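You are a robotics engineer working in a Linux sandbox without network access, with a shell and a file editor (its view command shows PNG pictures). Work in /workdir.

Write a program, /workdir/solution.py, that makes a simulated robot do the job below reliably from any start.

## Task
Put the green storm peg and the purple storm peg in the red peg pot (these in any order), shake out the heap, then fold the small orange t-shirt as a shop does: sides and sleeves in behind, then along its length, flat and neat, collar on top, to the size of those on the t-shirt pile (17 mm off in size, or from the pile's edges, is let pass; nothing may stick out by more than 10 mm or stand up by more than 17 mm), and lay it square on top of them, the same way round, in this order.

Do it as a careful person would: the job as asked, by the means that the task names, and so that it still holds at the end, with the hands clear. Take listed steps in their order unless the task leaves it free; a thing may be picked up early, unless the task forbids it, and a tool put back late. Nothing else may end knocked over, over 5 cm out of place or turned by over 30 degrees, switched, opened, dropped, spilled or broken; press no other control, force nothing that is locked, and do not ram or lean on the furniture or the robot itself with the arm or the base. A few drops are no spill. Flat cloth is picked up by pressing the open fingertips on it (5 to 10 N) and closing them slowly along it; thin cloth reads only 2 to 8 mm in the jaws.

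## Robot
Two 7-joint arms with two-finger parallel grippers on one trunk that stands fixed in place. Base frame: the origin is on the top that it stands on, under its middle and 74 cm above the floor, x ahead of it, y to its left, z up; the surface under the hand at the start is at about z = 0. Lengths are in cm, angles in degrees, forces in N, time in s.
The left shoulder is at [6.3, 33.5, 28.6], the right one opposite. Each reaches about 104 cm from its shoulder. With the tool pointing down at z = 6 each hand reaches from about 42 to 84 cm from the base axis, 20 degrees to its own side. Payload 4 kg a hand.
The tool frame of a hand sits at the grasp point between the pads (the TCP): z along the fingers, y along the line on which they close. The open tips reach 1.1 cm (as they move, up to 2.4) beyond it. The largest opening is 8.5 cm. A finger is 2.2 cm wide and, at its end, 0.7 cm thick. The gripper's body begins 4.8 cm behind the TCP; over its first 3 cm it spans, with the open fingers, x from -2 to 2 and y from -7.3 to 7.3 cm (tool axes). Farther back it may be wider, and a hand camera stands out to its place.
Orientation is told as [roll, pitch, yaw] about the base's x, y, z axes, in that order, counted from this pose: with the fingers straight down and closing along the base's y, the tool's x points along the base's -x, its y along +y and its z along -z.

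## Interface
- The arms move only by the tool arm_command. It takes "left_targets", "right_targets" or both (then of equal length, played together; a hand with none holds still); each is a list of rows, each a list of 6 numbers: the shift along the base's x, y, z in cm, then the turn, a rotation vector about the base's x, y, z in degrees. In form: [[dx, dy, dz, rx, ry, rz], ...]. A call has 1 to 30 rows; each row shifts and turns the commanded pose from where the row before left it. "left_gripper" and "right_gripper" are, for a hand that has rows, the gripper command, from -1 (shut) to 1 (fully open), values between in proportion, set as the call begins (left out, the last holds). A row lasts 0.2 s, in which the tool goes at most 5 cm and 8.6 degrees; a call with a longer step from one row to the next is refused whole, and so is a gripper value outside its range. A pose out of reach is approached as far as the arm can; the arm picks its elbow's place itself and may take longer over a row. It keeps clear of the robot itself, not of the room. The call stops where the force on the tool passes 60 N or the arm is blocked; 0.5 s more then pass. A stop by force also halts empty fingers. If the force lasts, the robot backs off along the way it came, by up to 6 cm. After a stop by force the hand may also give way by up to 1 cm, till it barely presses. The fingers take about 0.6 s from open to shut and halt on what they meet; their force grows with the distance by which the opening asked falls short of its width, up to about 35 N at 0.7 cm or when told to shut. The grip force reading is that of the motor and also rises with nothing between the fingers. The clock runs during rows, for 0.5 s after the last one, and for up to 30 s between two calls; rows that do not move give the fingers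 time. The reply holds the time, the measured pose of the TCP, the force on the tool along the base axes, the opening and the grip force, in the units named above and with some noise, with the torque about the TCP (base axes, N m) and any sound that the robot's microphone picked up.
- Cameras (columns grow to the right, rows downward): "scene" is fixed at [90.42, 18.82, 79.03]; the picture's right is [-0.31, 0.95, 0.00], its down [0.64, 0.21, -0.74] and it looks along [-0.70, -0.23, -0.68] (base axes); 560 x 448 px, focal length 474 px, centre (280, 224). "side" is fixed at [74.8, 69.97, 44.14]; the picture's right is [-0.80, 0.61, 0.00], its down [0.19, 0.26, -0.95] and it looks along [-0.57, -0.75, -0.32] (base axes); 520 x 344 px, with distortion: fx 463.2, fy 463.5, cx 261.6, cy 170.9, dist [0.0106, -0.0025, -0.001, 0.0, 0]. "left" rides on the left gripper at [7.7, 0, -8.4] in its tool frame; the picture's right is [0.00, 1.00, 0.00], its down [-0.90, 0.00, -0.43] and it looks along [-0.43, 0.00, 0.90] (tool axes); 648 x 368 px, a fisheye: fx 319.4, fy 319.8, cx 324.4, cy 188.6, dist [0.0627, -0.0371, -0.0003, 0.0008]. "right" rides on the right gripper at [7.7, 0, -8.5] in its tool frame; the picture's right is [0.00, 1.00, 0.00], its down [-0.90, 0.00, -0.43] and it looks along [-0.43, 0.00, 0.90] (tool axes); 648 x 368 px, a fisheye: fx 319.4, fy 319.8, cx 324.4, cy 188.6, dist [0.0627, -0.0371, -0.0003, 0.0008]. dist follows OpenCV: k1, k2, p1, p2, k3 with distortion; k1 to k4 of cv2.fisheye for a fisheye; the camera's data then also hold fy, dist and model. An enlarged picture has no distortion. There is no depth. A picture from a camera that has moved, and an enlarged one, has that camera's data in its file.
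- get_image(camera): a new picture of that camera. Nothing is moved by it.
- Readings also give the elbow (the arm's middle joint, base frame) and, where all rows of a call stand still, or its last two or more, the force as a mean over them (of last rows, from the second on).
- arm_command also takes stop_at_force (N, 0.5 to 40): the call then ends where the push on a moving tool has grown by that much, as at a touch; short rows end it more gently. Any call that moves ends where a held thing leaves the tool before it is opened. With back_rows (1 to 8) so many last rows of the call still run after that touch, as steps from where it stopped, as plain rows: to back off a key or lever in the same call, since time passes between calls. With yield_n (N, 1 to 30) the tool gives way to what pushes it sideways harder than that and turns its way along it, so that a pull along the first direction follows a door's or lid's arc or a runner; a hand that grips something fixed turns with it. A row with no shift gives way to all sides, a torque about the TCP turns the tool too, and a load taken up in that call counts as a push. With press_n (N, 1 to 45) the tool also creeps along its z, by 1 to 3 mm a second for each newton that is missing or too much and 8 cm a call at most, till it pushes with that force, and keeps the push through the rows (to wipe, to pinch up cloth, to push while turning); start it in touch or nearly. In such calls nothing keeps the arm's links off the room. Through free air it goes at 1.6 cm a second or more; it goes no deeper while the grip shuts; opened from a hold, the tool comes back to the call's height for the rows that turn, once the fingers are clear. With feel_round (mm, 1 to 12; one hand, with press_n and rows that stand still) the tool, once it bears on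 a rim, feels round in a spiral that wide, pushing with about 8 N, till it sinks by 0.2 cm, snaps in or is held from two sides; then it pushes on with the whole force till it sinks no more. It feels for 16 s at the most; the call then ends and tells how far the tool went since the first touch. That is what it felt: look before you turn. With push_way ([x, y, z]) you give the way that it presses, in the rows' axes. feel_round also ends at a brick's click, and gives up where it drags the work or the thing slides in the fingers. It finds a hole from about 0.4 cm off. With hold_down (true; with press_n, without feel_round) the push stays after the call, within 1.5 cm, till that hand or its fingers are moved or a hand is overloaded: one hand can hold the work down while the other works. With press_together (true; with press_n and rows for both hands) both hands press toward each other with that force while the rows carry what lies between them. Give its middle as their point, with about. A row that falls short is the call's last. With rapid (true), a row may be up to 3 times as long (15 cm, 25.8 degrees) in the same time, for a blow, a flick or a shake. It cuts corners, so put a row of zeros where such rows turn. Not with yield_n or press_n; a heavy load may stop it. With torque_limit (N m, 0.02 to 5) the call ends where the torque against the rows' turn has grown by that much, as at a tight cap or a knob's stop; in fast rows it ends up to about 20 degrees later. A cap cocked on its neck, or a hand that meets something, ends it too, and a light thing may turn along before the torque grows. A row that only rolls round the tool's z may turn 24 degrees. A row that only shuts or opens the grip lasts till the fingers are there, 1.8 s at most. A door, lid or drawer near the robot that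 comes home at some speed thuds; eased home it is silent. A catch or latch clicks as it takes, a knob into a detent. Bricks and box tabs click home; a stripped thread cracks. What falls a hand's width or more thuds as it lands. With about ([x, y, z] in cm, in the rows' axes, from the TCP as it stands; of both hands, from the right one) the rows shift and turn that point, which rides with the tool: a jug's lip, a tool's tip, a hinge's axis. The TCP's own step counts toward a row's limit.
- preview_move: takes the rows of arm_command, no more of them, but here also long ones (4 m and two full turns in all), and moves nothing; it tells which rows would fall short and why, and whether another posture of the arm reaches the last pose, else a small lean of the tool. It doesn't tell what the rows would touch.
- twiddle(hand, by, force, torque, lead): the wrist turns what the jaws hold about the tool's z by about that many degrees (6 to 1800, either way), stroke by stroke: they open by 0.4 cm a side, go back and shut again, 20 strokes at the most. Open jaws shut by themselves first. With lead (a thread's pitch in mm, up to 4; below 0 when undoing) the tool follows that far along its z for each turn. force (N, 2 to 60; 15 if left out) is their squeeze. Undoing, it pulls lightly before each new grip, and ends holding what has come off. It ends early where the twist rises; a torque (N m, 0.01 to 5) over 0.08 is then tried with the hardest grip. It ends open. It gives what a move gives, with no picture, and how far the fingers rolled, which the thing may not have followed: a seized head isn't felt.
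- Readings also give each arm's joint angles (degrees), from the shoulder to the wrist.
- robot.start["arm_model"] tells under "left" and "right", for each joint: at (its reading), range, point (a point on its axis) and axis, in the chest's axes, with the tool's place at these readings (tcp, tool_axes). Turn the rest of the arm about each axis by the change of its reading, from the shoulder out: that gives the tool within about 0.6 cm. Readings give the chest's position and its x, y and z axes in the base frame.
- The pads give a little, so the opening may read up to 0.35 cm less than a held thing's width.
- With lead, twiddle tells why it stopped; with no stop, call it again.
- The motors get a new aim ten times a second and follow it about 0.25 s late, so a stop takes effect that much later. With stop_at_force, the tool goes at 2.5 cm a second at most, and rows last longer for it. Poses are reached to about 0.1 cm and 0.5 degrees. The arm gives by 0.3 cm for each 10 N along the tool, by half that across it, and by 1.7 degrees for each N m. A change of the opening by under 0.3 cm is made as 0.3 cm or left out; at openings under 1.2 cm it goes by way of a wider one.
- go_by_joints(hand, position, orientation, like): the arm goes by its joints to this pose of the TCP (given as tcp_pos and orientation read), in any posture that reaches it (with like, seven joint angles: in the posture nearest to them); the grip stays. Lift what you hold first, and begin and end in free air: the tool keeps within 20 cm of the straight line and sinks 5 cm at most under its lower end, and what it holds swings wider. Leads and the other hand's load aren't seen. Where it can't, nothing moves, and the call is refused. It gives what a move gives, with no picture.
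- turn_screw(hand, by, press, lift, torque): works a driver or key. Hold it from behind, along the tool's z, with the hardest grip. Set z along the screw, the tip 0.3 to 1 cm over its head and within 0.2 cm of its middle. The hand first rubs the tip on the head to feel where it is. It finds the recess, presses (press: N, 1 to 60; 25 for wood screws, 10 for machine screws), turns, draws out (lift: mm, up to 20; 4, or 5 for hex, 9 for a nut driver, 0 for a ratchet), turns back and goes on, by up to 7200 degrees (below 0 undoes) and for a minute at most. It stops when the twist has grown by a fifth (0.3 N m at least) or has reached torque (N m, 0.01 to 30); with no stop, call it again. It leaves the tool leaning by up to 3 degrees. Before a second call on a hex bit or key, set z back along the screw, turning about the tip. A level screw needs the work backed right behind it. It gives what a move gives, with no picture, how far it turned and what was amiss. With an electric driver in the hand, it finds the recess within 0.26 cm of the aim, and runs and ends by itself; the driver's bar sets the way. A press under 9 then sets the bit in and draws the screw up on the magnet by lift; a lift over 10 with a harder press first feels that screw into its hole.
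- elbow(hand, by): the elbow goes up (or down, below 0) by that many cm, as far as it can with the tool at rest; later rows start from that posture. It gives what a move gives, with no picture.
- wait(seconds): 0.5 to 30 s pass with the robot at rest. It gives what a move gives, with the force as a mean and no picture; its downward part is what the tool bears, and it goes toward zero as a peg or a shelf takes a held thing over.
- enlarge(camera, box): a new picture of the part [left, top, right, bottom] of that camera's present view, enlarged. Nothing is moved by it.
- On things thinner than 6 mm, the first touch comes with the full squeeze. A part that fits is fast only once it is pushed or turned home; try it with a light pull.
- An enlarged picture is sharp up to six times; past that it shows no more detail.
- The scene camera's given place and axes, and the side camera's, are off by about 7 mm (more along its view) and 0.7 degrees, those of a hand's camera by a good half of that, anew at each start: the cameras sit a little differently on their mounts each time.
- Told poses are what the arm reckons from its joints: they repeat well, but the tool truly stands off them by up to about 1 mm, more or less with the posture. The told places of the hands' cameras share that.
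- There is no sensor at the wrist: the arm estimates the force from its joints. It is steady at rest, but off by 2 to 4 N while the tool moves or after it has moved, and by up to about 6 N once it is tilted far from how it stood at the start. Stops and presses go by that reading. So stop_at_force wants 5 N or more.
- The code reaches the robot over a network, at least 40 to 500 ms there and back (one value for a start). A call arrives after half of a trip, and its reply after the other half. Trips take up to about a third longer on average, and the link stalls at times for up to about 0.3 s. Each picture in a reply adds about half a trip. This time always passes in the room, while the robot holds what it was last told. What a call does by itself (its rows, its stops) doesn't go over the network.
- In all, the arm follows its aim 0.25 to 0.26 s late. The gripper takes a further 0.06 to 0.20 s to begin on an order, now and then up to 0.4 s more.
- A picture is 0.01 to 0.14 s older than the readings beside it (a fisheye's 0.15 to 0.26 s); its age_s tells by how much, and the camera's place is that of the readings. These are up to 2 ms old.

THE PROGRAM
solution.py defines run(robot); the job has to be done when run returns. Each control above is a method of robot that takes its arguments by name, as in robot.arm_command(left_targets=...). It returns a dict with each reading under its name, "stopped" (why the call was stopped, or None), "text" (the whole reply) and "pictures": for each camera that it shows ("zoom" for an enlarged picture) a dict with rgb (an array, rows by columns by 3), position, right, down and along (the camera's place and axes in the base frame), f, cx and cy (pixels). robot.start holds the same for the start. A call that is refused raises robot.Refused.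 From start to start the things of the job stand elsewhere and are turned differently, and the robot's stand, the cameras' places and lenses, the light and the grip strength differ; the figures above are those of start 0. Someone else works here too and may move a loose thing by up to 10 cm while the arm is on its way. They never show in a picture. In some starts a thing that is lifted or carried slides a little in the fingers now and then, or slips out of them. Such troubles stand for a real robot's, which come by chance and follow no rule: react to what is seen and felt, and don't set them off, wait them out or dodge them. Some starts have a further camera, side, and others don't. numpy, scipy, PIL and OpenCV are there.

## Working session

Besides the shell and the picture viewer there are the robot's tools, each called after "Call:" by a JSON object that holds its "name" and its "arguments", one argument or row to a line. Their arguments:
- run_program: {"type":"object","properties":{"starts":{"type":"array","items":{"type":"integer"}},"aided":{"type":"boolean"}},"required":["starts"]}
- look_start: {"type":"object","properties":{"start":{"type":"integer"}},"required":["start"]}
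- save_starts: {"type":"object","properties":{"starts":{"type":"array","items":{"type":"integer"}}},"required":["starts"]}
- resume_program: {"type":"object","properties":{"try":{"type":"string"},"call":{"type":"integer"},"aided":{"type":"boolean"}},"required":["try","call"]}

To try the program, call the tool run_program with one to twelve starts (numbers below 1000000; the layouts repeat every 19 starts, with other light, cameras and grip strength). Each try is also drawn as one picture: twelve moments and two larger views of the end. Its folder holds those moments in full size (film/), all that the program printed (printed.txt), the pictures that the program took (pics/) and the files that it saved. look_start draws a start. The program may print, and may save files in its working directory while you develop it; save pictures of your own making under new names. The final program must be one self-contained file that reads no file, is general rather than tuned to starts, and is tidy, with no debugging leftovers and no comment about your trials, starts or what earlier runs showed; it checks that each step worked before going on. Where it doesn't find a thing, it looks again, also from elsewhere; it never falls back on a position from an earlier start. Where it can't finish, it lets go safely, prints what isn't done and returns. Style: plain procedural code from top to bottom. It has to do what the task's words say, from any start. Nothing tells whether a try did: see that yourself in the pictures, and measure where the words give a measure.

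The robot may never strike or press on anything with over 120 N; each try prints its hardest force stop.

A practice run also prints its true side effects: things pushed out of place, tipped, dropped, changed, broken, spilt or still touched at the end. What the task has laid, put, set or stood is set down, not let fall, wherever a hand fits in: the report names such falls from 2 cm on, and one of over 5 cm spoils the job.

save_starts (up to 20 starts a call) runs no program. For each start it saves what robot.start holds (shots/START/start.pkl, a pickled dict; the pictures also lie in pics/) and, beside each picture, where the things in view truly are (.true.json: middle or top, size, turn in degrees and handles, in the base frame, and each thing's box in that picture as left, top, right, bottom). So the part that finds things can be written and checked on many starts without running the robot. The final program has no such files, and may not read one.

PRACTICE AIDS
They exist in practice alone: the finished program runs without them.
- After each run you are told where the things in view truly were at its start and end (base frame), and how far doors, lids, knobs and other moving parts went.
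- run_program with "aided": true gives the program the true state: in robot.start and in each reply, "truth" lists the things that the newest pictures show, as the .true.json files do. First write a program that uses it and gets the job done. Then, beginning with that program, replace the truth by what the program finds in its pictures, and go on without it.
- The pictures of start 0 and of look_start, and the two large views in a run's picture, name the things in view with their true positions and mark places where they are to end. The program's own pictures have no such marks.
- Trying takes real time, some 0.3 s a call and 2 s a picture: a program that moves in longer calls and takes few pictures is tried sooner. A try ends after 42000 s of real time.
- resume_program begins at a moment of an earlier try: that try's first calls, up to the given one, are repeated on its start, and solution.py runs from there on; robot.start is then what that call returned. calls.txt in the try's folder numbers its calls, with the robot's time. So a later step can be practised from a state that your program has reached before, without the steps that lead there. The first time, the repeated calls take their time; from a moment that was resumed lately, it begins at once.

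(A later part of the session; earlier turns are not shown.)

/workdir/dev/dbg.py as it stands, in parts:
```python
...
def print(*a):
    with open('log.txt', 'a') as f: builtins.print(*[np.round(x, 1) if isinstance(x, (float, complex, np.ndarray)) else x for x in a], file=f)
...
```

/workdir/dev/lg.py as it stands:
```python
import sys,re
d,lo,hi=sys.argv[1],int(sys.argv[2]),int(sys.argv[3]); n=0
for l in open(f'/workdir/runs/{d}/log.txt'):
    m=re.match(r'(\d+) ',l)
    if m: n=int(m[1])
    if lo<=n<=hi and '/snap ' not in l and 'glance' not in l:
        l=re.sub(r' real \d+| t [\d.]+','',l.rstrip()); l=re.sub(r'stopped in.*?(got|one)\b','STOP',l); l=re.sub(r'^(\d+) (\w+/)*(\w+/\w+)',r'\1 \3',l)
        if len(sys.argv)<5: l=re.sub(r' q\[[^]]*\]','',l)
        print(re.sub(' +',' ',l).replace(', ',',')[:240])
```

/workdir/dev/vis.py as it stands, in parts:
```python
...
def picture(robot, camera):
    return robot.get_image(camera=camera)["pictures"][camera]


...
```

View /workdir/v/a.png

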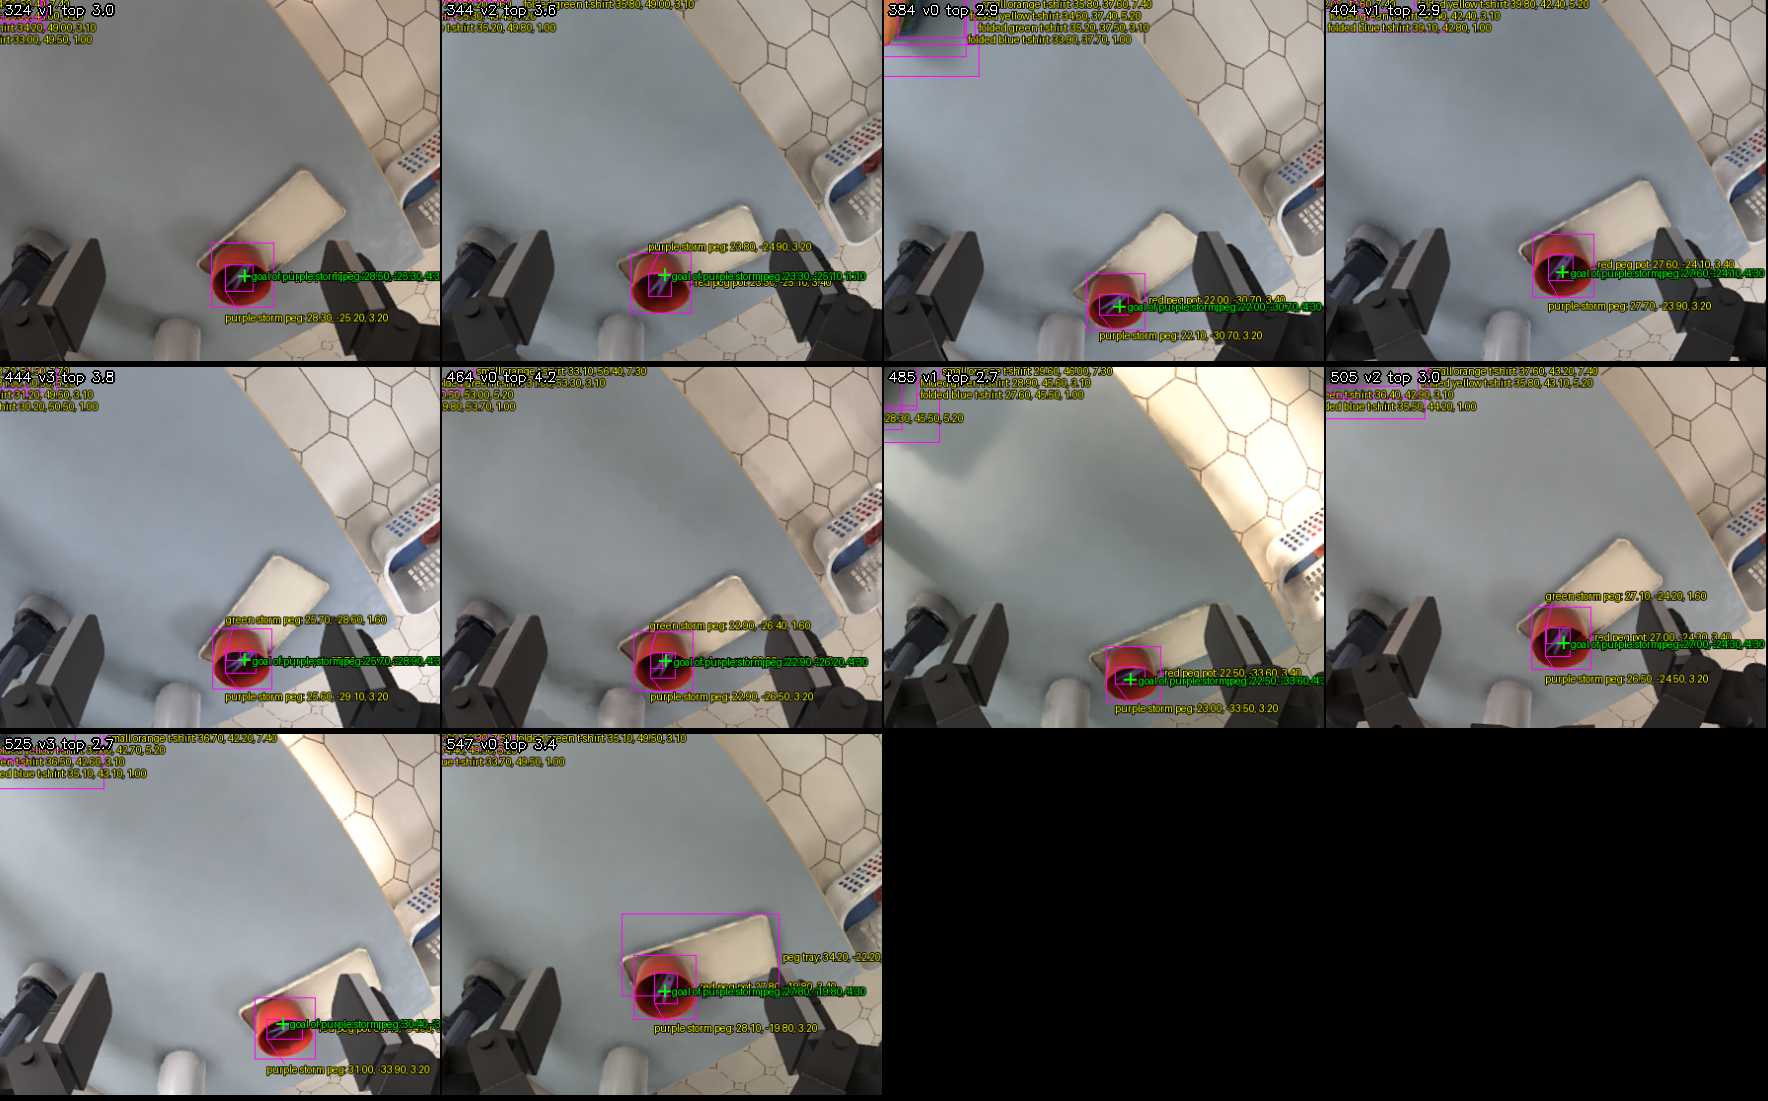

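```bash
cd /workdir/dev && cat > tr.py <<'E'
"""truth of the shirt on the pile, in the pile's axes"""
import re,glob,sys,numpy as np
for spec in sys.argv[1:]:
  for f in sorted(glob.glob(f'/workdir/runs/{spec}*/log.txt')):
    txt=open(f).read(); s=f.split('/')[3]
    ls=[l for l in txt.split('\n') if ('inspect' in l or 'finish/close_ups left' in l) and 'own' in l and 'pile' in l]
    if not ls: continue
    l=ls[-1]; c,yaw=re.search(r'pile (\[[^]]*\]) (\S+)',l).groups(); c=eval(c); h=np.exp(1j*np.radians(float(yaw)+90))
    own=eval(re.search(r'own (\[\[.*?\]\])',l)[1]); neck=eval(re.search(r'neck (\[.*?\])',l)[1])
    o=lambda p:np.round((p[0]-c[0]+1j*(p[1]-c[1]))/h,1)
    m=re.findall(r'folded .*pile \((\S+)\) (\S+)',txt)[-1]; p=complex(m[0])
    strip=re.findall(r'fold_hem/look/(?:look/)?picture.* top ([\d.]+)',txt)
    print(s,'v',int(s[9:])//19%4,'hem',o(own[0]),o(own[1]),'cuffs',o(own[2]),o(own[3]),'neck',o(neck),neck[2],'tops',[round(float(re.search(r'top ([\d.]+)',x)[1])-6.3,1) for x in ls[::2]],'strip',strip,'| seen pile',o([p.real,p.imag]),round(np.angle(np.exp(1j*np.radians(float(m[1])))/h,deg=True),1))
E
python3 tr.py 016 017 018; python3 lg.py 018_start364 166 176 q; python3 lg.py 018_start464 288 300;  python3 lg.py 018_start547 164 174
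```

```text
016_start237 v 0 hem (8.5+4.2j) (9-2.4j) cuffs (-0.8+2.3j) (-2.9+1.1j) neck (9.7-0.6j) 6.9 tops [4.4, 3.6] strip ['4.9'] | seen pile (-0.1+0.1j) 1.0
017_start237 v 0 hem (8.9+5.2j) (8.7-2.3j) cuffs (-0.9+1.9j) (-2.4+0.9j) neck (9-1j) 7.5 tops [3.8, 3.1] strip ['4.9'] | seen pile (-0.2+0.1j) 0.8
018_start324 v 1 hem (5.3+4.7j) (9.1-2.9j) cuffs (-1.2+3j) (0.6-3.5j) neck (8.7+0.2j) 6.8 tops [4.5, 3.2, 3.0] strip ['2.8'] | seen pile (-0-0j) 2.0
018_start344 v 2 hem (1.9-6.7j) (7.2-3.4j) cuffs (-0.4+3.7j) (0.2-4.7j) neck (8-1j) 6.6 tops [4.8, 3.8, 3.6] strip ['3.0'] | seen pile (-0.5+0.4j) 0.8
018_start384 v 0 hem (7.4+3.1j) (6.4-1.7j) cuffs (-3.3+2.1j) (-0.8-0.6j) neck (9.9+0.3j) 6.4 tops [4.1, 3.1, 2.9] strip ['4.8'] | seen pile (-0.2+0.3j) 1.2
018_start404 v 1 hem (6.7+4.3j) (7.4-1.7j) cuffs (-1.4+3.2j) (-1.4-4.3j) neck (9+1.8j) 6.4 tops [2.9] strip ['3.4'] | seen pile (-0.2-0.2j) 2.1
018_start444 v 3 hem (0.5+5.8j) (5-0.7j) cuffs (-0.7+3.4j) (1.1-1.7j) neck (8.4+2.8j) 6.4 tops [4.8, 3.8, 3.8] strip ['3.6'] | seen pile (-0.3+0.2j) 1.9
018_start464 v 0 hem (2.6+9.9j) (-7.7+9.2j) cuffs (-1.4+3.4j) (1.8-4.4j) neck (4.7-9.5j) 6.8 tops [4.5, 4.3, 4.2] strip ['3.5'] | seen pile (-0+0.1j) 1.3
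018_start485 v 1 hem (6.8+4.1j) (7.4-1.5j) cuffs (0.7+4.1j) (-0.4-3.8j) neck (9.6+0j) 6.4 tops [3.6, 3.1, 2.7] strip ['3.9'] | seen pile (-0.2-0j) 1.9
018_start505 v 2 hem (6.4+4.9j) (8-2.3j) cuffs (-1.1+3.1j) (-2.1-2.8j) neck (8.6+2j) 6.8 tops [3.6, 3.0] strip ['3.5'] | seen pile (-0.5-0j) 1.1
018_start525 v 3 hem (6.9+5.5j) (6.9-2.3j) cuffs (1.5+3.9j) (1-1.5j) neck (9.9+0.9j) 6.4 tops [3.6, 2.9, 2.7] strip ['3.5'] | seen pile (-0.4+0.6j) 2.0
018_start547 v 0 hem (6.4+3.4j) (8.7-3.1j) cuffs (-1.7+2.9j) (-2-1.3j) neck (9.1-0.4j) 6.5 tops [4.3, 3.6, 3.4] strip ['4.3'] | seen pile (-0.2+0.1j) 0.8
167 come_down/move L[47.7,8,1.8,271.5,-3.8,-0.1] w6.67 F[0,0,2] q[54,50,40,95,-40,54,-88] R[48.7,-6,2,271.1,-4.3,14.8] w6.65 F[-1,1,2] q[-1,52,-39,96,23,39,48]
168 come_down/grip L[47.7,8,1,271.5,-3.8,-0.1] w6.67 F[0,2,2] q[53,51,40,95,-41,53,-88] R[48.7,-5.8,1,271.1,-4.3,14.8] w6.65 F[-2,0,2] q[-1,53,-38,97,24,38,48]
169 pinch/grip L[47.6,8,0.8,271.4,-3.8,-0.4] w0.85 F[-2,0,10] q[53,51,40,95,-41,53,-87] R[48.8,-5.6,0.9,271.3,-4.3,15.0] w0.23 F[-2,0,10] q[0,53,-38,96,24,37,48]
170 carry/move L[36.1,7.9,28.4,271.1,-0,0.2] w0.71 F[1,1,1] q[84,17,59,94,-14,77,-114] R[36.2,-6.4,29,270.8,-0,14.9] w0.23 F[0,0,1] q[-17,14,-59,99,1,64,50]
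172 carry/move L[40.3,56.3,23.6,272.4,-0,0.3] w0.71 F[0,0,1] q[11,26,65,97,-24,73,-32] R[41,42,24.6,272.7,6.4,30.5] w0.23 F[-2,1,1] q[53,59,-39,32,29,63,21]
173 carry/move STOP L[23.8,55.5,9,272.9,16.4,0.3] w0.71 F[2,0,2] q[-37,16,40,142,-54,33,30] R[23.7,41.3,9,272.9,15.7,15.8] w0.23 F[-1,1,2] q[73,62,-26,49,43,59,-8]
SETBACK the cloth was lost or held up on the way
174 put_back/move L[31.1,18.5,5.1,272.7,0.1,0.0] w0.71 F[1,-4,1] q[-135,-25,-155,133,-24,26,-93] R[31.4,0.7,5.3,272.7,0.4,0.3] w0.23 F[-1,5,2] q[33,37,-29,109,28,40,14]
176 release/move L[31.1,18.7,17.1,272.7,-0,0.1] w3.52 F[-1,1,1] q[-119,-9,-140,122,-7,51,-109] R[31.3,0.6,17.2,272.7,0.1,0.1] w3.56 F[0,1,0] q[27,26,-36,100,18,59,22]
288 lay_on_pile/close_ups right pot [22.9,-26.2] 0 pile [30.5,53.1,5.2] 121.0 own [[50.4,-1.4,1.2],[46.1,4.9,4.7],[41.0,-2.8,1.8],[41.7,2.5,1.6]] neck [51.8,0.9,0.2] open 0.3 top 5.0
291 come_down/move L[50.5,7.3,1.8,271.1,-4.1,-0.2] w4.09 F[-1,0,1] R[50.2,-6.9,2,271,-4.4,15.1] w3.96 F[1,0,0]
292 come_down/grip L[50.4,7.3,0.4,271.1,-4.1,-0.2] w4.09 F[0,0,2] R[50.1,-6.5,0.6,270.9,-4.3,15.1] w3.99 F[0,-2,3]
293 pinch/grip L[50.4,7.2,0.5,271,-4,-0.4] w0.36 F[-1,0,11] R[50.1,-6.3,0.7,271,-4,15.1] w0.17 F[-1,-2,11]
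294 carry/move L[38.1,7.2,30.4,270.7,-0.1,0.6] w0.33 F[0,0,-1] R[38.3,-7.1,29.8,270.5,-0.1,15.1] w0.17 F[2,1,0]
296 carry/move L[37.1,65.5,25.7,302.1,0.4,-0.2] w0.33 F[0,0,0] R[44.7,53.5,25.3,302.4,10,52.8] w0.13 F[2,-2,1]
297 carry/move L[20.7,55.1,8,302.3,-0.1,0.0] w0.33 F[1,1,0] R[28.6,43.3,7.8,301.8,-5.7,20.1] w0.07 F[3,0,2]
299 release/move L[15.6,51.9,20,302.3,-0.2,0.2] w3.0 F[-1,0,0] R[23.5,40,19.8,301.9,-5.8,20.0] w3.0 F[2,1,0]
300 lay_on_pile/move L[15.7,51.9,28,302.2,-0.3,0.1] w3.0 F[0,0,0] R[23.6,40.1,28.1,302.1,-5.1,21.9] w3.0 F[2,0,1]
166 come_down/move L[54,6.7,1.8,270,-4.2,-0.1] w6.05 F[0,1,2] R[51.2,-7.5,2,270.2,-4.2,15.0] w6.01 F[-2,0,0]
167 come_down/grip L[53.9,6.7,0.8,270,-4.2,-0.0] w6.05 F[0,0,2] R[51.2,-7.1,0.5,270.2,-4.2,15.0] w6.01 F[-1,0,1]
168 pinch/grip L[53.9,6.6,0.4,270,-4.1,-0.1] w0.04 F[0,1,10] R[51.2,-6.9,0.9,270.2,-3.8,15.0] w0.73 F[-2,0,10]
missed left
170 come_down/move L[53.9,6.7,1.7,270,-4.2,0.1] w7.57 F[1,0,2]
171 come_down/grip L[53.9,6.7,0.8,270,-4.2,0.1] w7.57 F[0,0,1]
172 pinch/grip L[53.8,6.6,0.9,270.1,-4.5,0.1] w0.44 F[-3,0,12]
173 carry/move L[40.6,6.8,30.5,270.1,0.3,-0.1] w0.4 F[-1,0,2] R[40.4,-7.7,27.8,269.7,-0,14.8] w0.64 F[-2,1,0]
```

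```bash
cd /workdir/dev && for d in ../runs/018_*; do echo -n "${d: -3} "; grep "^ends" $d/log.txt | tr '\n' ' '; grep "lay_on_pile/pinch/grip\|lay_on_pile/carry_both" $d/log.txt | sed 's/ F\[[^]]*\]//g; s/ q\[[^]]*\]//g' | python3 -c "
import sys,re
o=[]
for l in sys.stdin:
    o.append(('P ' if 'pinch' in l else '')+'/'.join(m[0]+(' z'+m[1].split(',')[2]+' ' if 'pinch' in l else '')+m[2] for m in re.findall(r'([LR])\[([^]]*)\] w([\d.]+)',l)))
print(*o,sep=' | ')"; grep "lay_on_pile/close_ups" $d/log.txt | head -1 | grep -o "own.*" ; grep "^folded" $d/log.txt | cut -c1-40; done; python3 lg.py 018_start424 124 134 q; grep "^129 " ../runs/018_start424/log.txt | cut -c1-700
```

```text
324 ends -11.6 -12.0 11.3 11.2 hem 7.8 6.6 bite 6.3 8.5 7.3 P L z0.7 0.0/R z0.9 0.23 | P L z0.8 0.72 | L0.68/R0.23 | L0.68/R0.23 | L0.68/R0.23
folded (44.1+0j) -1.5 24.0 19.8 pile (33
344 ends -11.8 -11.4 11.1 11.1 hem 6.6 7.9 bite 6.2 7.2 8.4 P L z0.8 0.84/R z0.7 0.56 | L0.8/R0.52 | L0.8/R0.52 | L0.8/R0.52
folded (40.8-0.6j) -1.0 24.2 19.1 pile (
364 ends -12.1 -12.0 11.2 11.0 hem 6.2 7.0 bite 6.6 6.7 7.5 P L z0.8 0.85/R z0.9 0.23 | L0.71/R0.23 | L0.71/R0.23 | L0.71/R0.23
folded (41.2+0.9j) 1.1 24.3 19.5 pile (2
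384 ends -11.2 -11.4 11.2 10.1 hem 9.0 7.9 bite 4.5 8.7 7.7 P L z0.8 0.14/R z0.7 0.43 | L0.14/R0.4 | L0.14/R0.4 | L0.14/R0.4
folded (41.8-1.2j) -2.3 22.9 18.5 pile (
404 ends -11.5 -11.2 10.7 11.3 hem 7.6 7.6 bite 5.7 7.9 7.9 P L z0.7 0.68/R z1 0.68 | L0.65/R0.52 | L0.65/R0.52 | L0.65/R0.52
folded (44.5+0.4j) 0.7 23.7 20.0 pile (4
424 
444 ends -12.2 -11.1 10.9 11.9 hem 6.2 8.1 bite 6.5 6.5 8.4 P L z0.8 0.79/R z0.7 0.23 | L0.79/R0.23 | L0.79/R0.23 | L0.79/R0.23
folded (41.1+0.2j) 0.0 24.4 18.7 pile (3
464 ends -11.1 -11.3 10.8 9.8 hem 9.3 8.9 bite 4.0 8.8 8.4 P L z0.5 0.36/R z0.7 0.17 | L0.33/R0.17 | L0.33/R0.13 | L0.33/R0.07
folded (41.7+0.1j) 0.7 22.8 19.0 pile (3
485 ends -11.9 -11.4 12.0 11.2 hem 6.6 6.7 bite 7.2 7.7 7.8 P L z0.8 0.75/R z0.8 0.67 | L0.64/R0.64 | L0.64/R0.64 | L0.64/R0.64
folded (40.9-0.7j) 0.8 24.5 19.4 pile (2
505 ends -11.7 -11.3 10.6 11.1 hem 7.8 8.3 bite 5.1 7.9 8.4 P L z0.8 0.8/R z1.1 0.29 | L0.77/R0.19 | L0.77/R0.19 | L0.77/R0.19
folded (44.5-2.4j) -2.9 23.6 19.4 pile (
525 ends -11.8 -12.0 11.3 11.1 hem 7.0 6.1 bite 6.9 7.5 6.7 P L z0.6 0.59/R z0.8 0.84 | L0.59/R0.71 | L0.53/R0.71 | L0.53/R0.71
folded (43.3-1.2j) 1.7 24.3 19.2 pile (3
547 ends -11.1 -11.9 11.3 11.2 hem 8.8 6.2 bite 6.0 9.3 6.7 P L z0.4 0.04/R z0.9 0.73 | P L z0.9 0.44 | L0.4/R0.64 | L0.4/R0.59 | L0.4/R0.35
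folded (44.6-0.4j) 0.0 24.1 19.0 pile (3
124 come_down/grip L[13.3,-14.9,0.2,180.5,-0.1,0.1] w3.04 F[0,2,7] q[73,46,-13,98,15,38,-95] R[41.4,-22,0.2,180.4,-0,0.2] w3.07 F[-3,0,7] q[-6,41,-32,120,43,30,-58]
125 pinch/grip L[13.4,-14.8,0.3,180.5,-0,0.1] w0.23 F[1,3,7] q[73,46,-13,98,15,38,-95] R[41.5,-21.9,0.3,180.6,0.2,0.1] w0.36 F[-2,2,7] q[-5,41,-32,120,43,30,-58]
126 carry/move L[13.2,-4.6,1.1,180.4,-0.1,0.1] w0.23 F[0,0,2] q[70,37,-12,118,16,27,-95] R[40.4,2.2,1.8,180.2,0.8,-35.2] w0.36 F[-2,2,4] q[48,67,-24,59,37,92,-75]
128 release/move L[13.1,-0.1,13.1,180.5,0.1,-0.2] w3.04 F[1,-1,-1] q[62,18,-19,119,8,44,-87] R[40.4,6.7,13.8,180.3,0.9,-34.9] w3.04 F[0,2,4] q[53,64,-25,40,36,111,-68]
130 look/picture right pot [21.4,-33.9] 0 pile [32.7,43.3,5.2] 113.0 own [[12.1,-2.7,1.2],[11.5,13.9,1.8],[44.8,22.8,0.5],[42.1,2.3,1.5]] neck [53.4,-1.5,0.2] open 0.7 top 2.9
fit (54.5-0.1j) 1.1 miss [0.2 2.3 4.1 4.6]
side -1 [ 9.8 10. 9.8 9.7 9.4 8.7 8.6]
bites (-13.7+20.9j) (-42.3+12.4j) [7.6 8.8]
133 come_down/move STOP ['left hand out of reach,approached as far as the arm can: row 2 (row 2: the arm would meet the other arm; short by 2.7 cm and 1.0 degrees)','right hand out of reach,approached as far as the arm can: row 2 (row 2: th
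SETBACK a place on the shirt is out of reach
129 look/look/glance/move t 246.8 real 1904  ['left hand out of reach, approached as far as the arm can: row 3 (row 3: the arm would meet the other arm; short by 1.8 cm and 0.0 degrees)', 'right hand out of reach, approached as far as the arm can: row 3 (row 3: the arm would meet the other arm; short by 2.5 cm and 2.0 degrees)'] L[23.4,12.5,22.6,176.5,3.6,2.3] w8.53 F[-31,-14,-8] q[144,20,112,121,-16,65,-22] R[37.3,4.4,24.7,176.2,-0.8,-24.8] w8.53 F[31,13,10] q[47,47,-29,52,29,108,-72]
```

```bash
cd /workdir/dev && for d in ../runs/018_*; do s=${d: -3}; echo "$s v$((s/19%4)) $(grep '^side -1' $d/log.txt | head -1) $(grep '^bites' $d/log.txt | tail -1 | grep -o '\[.*')  $(grep '^strip' $d/log.txt | cut -c1-42) $(grep 'fold_hem/look/look/picture' $d/log.txt | grep -o 'own.*open')"; grep "lay_on_pile/look/look/picture" $d/log.txt | grep -o "own.*"; grep "^folded" $d/log.txt | cut -c1-36; done; grep -c "lay_on_pile" ../runs/018_start324/log.txt; grep "picture right" ../runs/018_start324/log.txt | tail -3 | cut -c1-250
```

```text
324 v1 side -1 [10.   9.7  9.6  9.4  9.1  8.9  8.6] [8.4 9.4]  strip [9.5 9.2] [9.4 9.5] length 44.5 19.2 own [[14.8, -2.0, 1.6], [14.4, 3.9, 1.4], [45.5, -4.2, 2.8], [46.0, 2.6, 2.0]] neck [55.9, -0.3, 0.2] open
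own [[49.8, -4.7, 1.1], [51.3, 3.2, 1.5], [44.6, -3.8, 1.4], [45.0, 3.0, 1.5]] neck [54.8, 0.0, 0.2] open 0.3 top 4.7 
folded (44.1+0j) -1.5 24.0 19.8 pile
344 v2 side -1 [9.2 8.9 8.7 9.  9.  9.2 9.3] [8.8 8.5]  strip [8.8 9.2] [9.  9.2] length 43.6 18.3 own [[11.5, -2.2, 1.0], [10.8, 3.1, 1.3], [42.1, -5.2, 2.8], [42.2, 3.6, 2.0]] neck [52.6, -1.2, 0.2] open
own [[47.4, -4.3, 1.2], [47.3, 2.8, 1.4], [41.0, -4.7, 1.3], [41.1, 4.1, 1.1]] neck [51.7, -0.8, 0.2] open 0.3 top 4.1 
folded (40.8-0.6j) -1.0 24.2 19.1 pi
364 v3 side -1 [9.1 8.9 8.5 8.8 9.  9.5 9.2] [9.  8.5]  strip [8.9 9.4] [9.1 9.2] length 43.9 18.5 own [[11.4, -3.1, 1.1], [11.4, 2.3, 1.4], [42.9, -3.7, 3.0], [42.8, 5.7, 1.7]] neck [53.2, 0.6, 0.2] open
own [[47.7, -4.2, 1.2], [47.5, 4.1, 1.4], [42.0, -3.9, 1.4], [41.5, 5.8, 1.3]] neck [52.0, 0.9, 0.2] open 0.3 top 4.4 
folded (41.2+0.9j) 1.1 24.3 19.5 pil
384 v0 side -1 [10.2  9.9  9.7  9.5  9.5  9.3  9.1] [7.9 8.5]  strip [8.8 8.9] [8.8 8.7] length 43.9 17.8 own [[11.8, -2.3, 1.1], [11.7, 1.6, 0.8], [40.6, -3.4, 3.6], [40.6, -0.2, 1.4]] neck [53.1, -0.2, 0.2] open
own [[48.2, -4.2, 1.6], [50.1, 1.0, 1.0], [40.1, -2.9, 2.2], [39.5, -0.2, 1.3]] neck [52.1, -0.7, 0.2] open 0.3 top 4.1 
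folded (41.8-1.2j) -2.3 22.9 18.5 pi
404 v1 side -1 [8.8 8.7 8.7 8.4 8.5 8.2 8.4] [9.1 9.6]  strip [9.6 9.4] [9.7 9. ] length 43.5 19.6 own [[15.2, -1.8, 1.3], [14.3, 2.6, 1.7], [44.9, -3.3, 3.4], [44.6, 4.0, 1.0]] neck [56.3, -0.6, 0.3] open
own [[50.9, -3.5, 2.3], [51.7, 2.9, 1.2], [44.5, -3.1, 1.4], [43.6, 4.2, 0.9]] neck [55.4, -0.5, 0.3] open 0.3 top 4.4 
folded (44.5+0.4j) 0.7 23.7 20.0 pil
424 v2 side -1 [ 9.8 10.   9.8  9.7  9.4  8.7  8.6] [7.6 8.8]   
444 v3 side -1 [8.9 9.  8.8 9.  9.2 9.5 9.6] [8.8 8.2]  strip [8.7 8.7] [8.9 8.9] length 43.5 18.0 own [[11.6, -2.5, 1.1], [11.9, 0.8, 1.0], [42.2, -1.4, 3.6], [44.1, 2.4, 2.0]] neck [53.1, -0.4, 0.2] open
own [[47.1, -3.2, 1.2], [46.5, 1.7, 2.3], [41.8, -1.6, 1.8], [43.1, 2.1, 1.7]] neck [52.1, -0.7, 0.2] open 0.3 top 5.2 
folded (41.1+0.2j) 0.0 24.4 18.7 pil
464 v0 side -1 [8.9 9.  8.7 8.8 8.7 8.4 7.9] [9.  9.6]  strip [9.1 9.1] [8.8 9.3] length 43.6 18.7 own [[11.2, -0.1, 1.3], [11.6, 5.9, 1.7], [41.5, -2.6, 3.5], [42.5, 2.8, 2.1]] neck [52.8, 1.5, 0.2] open
own [[50.4, -1.4, 1.2], [46.1, 4.9, 4.7], [41.0, -2.8, 1.8], [41.7, 2.5, 1.6]] neck [51.8, 0.9, 0.2] open 0.3 top 5.0 
folded (41.7+0.1j) 0.7 22.8 19.0 pil
485 v1 side -1 [ 9.   9.2  9.3  9.5  9.8 10.   9.9] [8.6 7.7]  strip [9.1 9. ] [9.2 9.3] length 43.8 18.8 own [[11.9, -3.9, 1.1], [11.3, 0.5, 1.6], [42.8, -5.3, 2.4], [41.6, 2.3, 1.6]] neck [53.2, -0.6, 0.4] open
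own [[46.8, -4.1, 1.2], [46.7, 1.3, 1.9], [42.1, -4.8, 1.5], [40.6, 2.8, 1.1]] neck [52.2, 0.0, 0.4] open 0.3 top 4.0 
folded (40.9-0.7j) 0.8 24.5 19.4 pil
505 v2 side -1 [10.   9.8  9.7  9.7  9.7  9.9  9.4] [8.1 8.3]  strip [9.2 9.3] [9.3 9.1] length 44.4 18.7 own [[15.3, -2.5, 1.6], [14.9, 1.6, 1.4], [45.1, -5.6, 3.5], [45.2, -0.4, 2.0]] neck [56.2, -3.3, 0.2] open
own [[51.6, -7.3, 1.8], [51.9, -0.1, 1.2], [44.2, -5.1, 2.0], [44.1, -0.2, 1.6]] neck [55.0, -3.3, 0.2] open 0.3 top 4.5 
folded (44.5-2.4j) -2.9 23.6 19.4 pi
525 v3 side -1 [ 9.5  9.6 10.  10.5 10.5 10.5 10.3] [8.2 7.5]  strip [9.1 9.1] [9.1 8.9] length 43.4 18.6 own [[14.5, -4.7, 1.2], [14.5, 0.6, 2.0], [44.8, -3.9, 2.8], [44.6, 1.8, 2.1]] neck [55.0, -1.0, 0.4] open
own [[48.8, -5.2, 1.6], [48.4, 1.9, 1.6], [44.0, -4.2, 1.4], [43.6, 1.5, 1.5]] neck [53.9, -1.5, 0.3] open 0.3 top 4.2 
folded (43.3-1.2j) 1.7 24.3 19.2 pil
547 v0 side -1 [10.   9.9  9.6  9.5  9.5  9.2  9.3] [8.1 8.8]  strip [9.2 9.2] [9.1 9. ] length 44.1 18.5 own [[15.4, -3.2, 1.1], [14.4, 2.1, 1.6], [44.7, -3.3, 3.7], [43.5, 0.5, 0.8]] neck [56.2, 0.2, 0.5] open
own [[50.0, -4.0, 1.7], [51.9, 2.9, 1.4], [43.8, -3.3, 2.1], [42.4, 0.5, 0.9]] neck [55.1, 0.2, 0.5] open 0.3 top 4.4 
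folded (44.6-0.4j) 0.0 24.1 19.0 pil
25
184 fold_hem/look/look/picture right pot [28.5, -25.3] 0 pile [33.6, 48.8, 5.2] 119.0 own [[14.8, -2.0, 1.6], [14.4, 3.9, 1.4], [45.5, -4.2, 2.8], [46.0, 2.6, 2.0]] neck [55.9, -0.3, 0.2] open 0.5 top 2.8 
196 finish/lay_on_pile/take_stock/picture right pot [28.5, -25.3] 0 own [[49.8, -4.7, 1.1], [51.3, 3.2, 1.5], [44.6, -3.8, 1.4], [45.0, 3.0, 1.5]] neck [54.8, 0.0, 0.2] open 0.3 top 4.7 
198 lay_on_pile/look/look/picture right pot [28.5, -25.3] 0 pile [33.6, 48.8, 5.2] 119.0 own [[49.8, -4.7, 1.1], [51.3, 3.2, 1.5], [44.6, -3.8, 1.4], [45.0, 3.0, 1.5]] neck [54.8, 0.0, 0.2] open 0.3 top 4.7 
```

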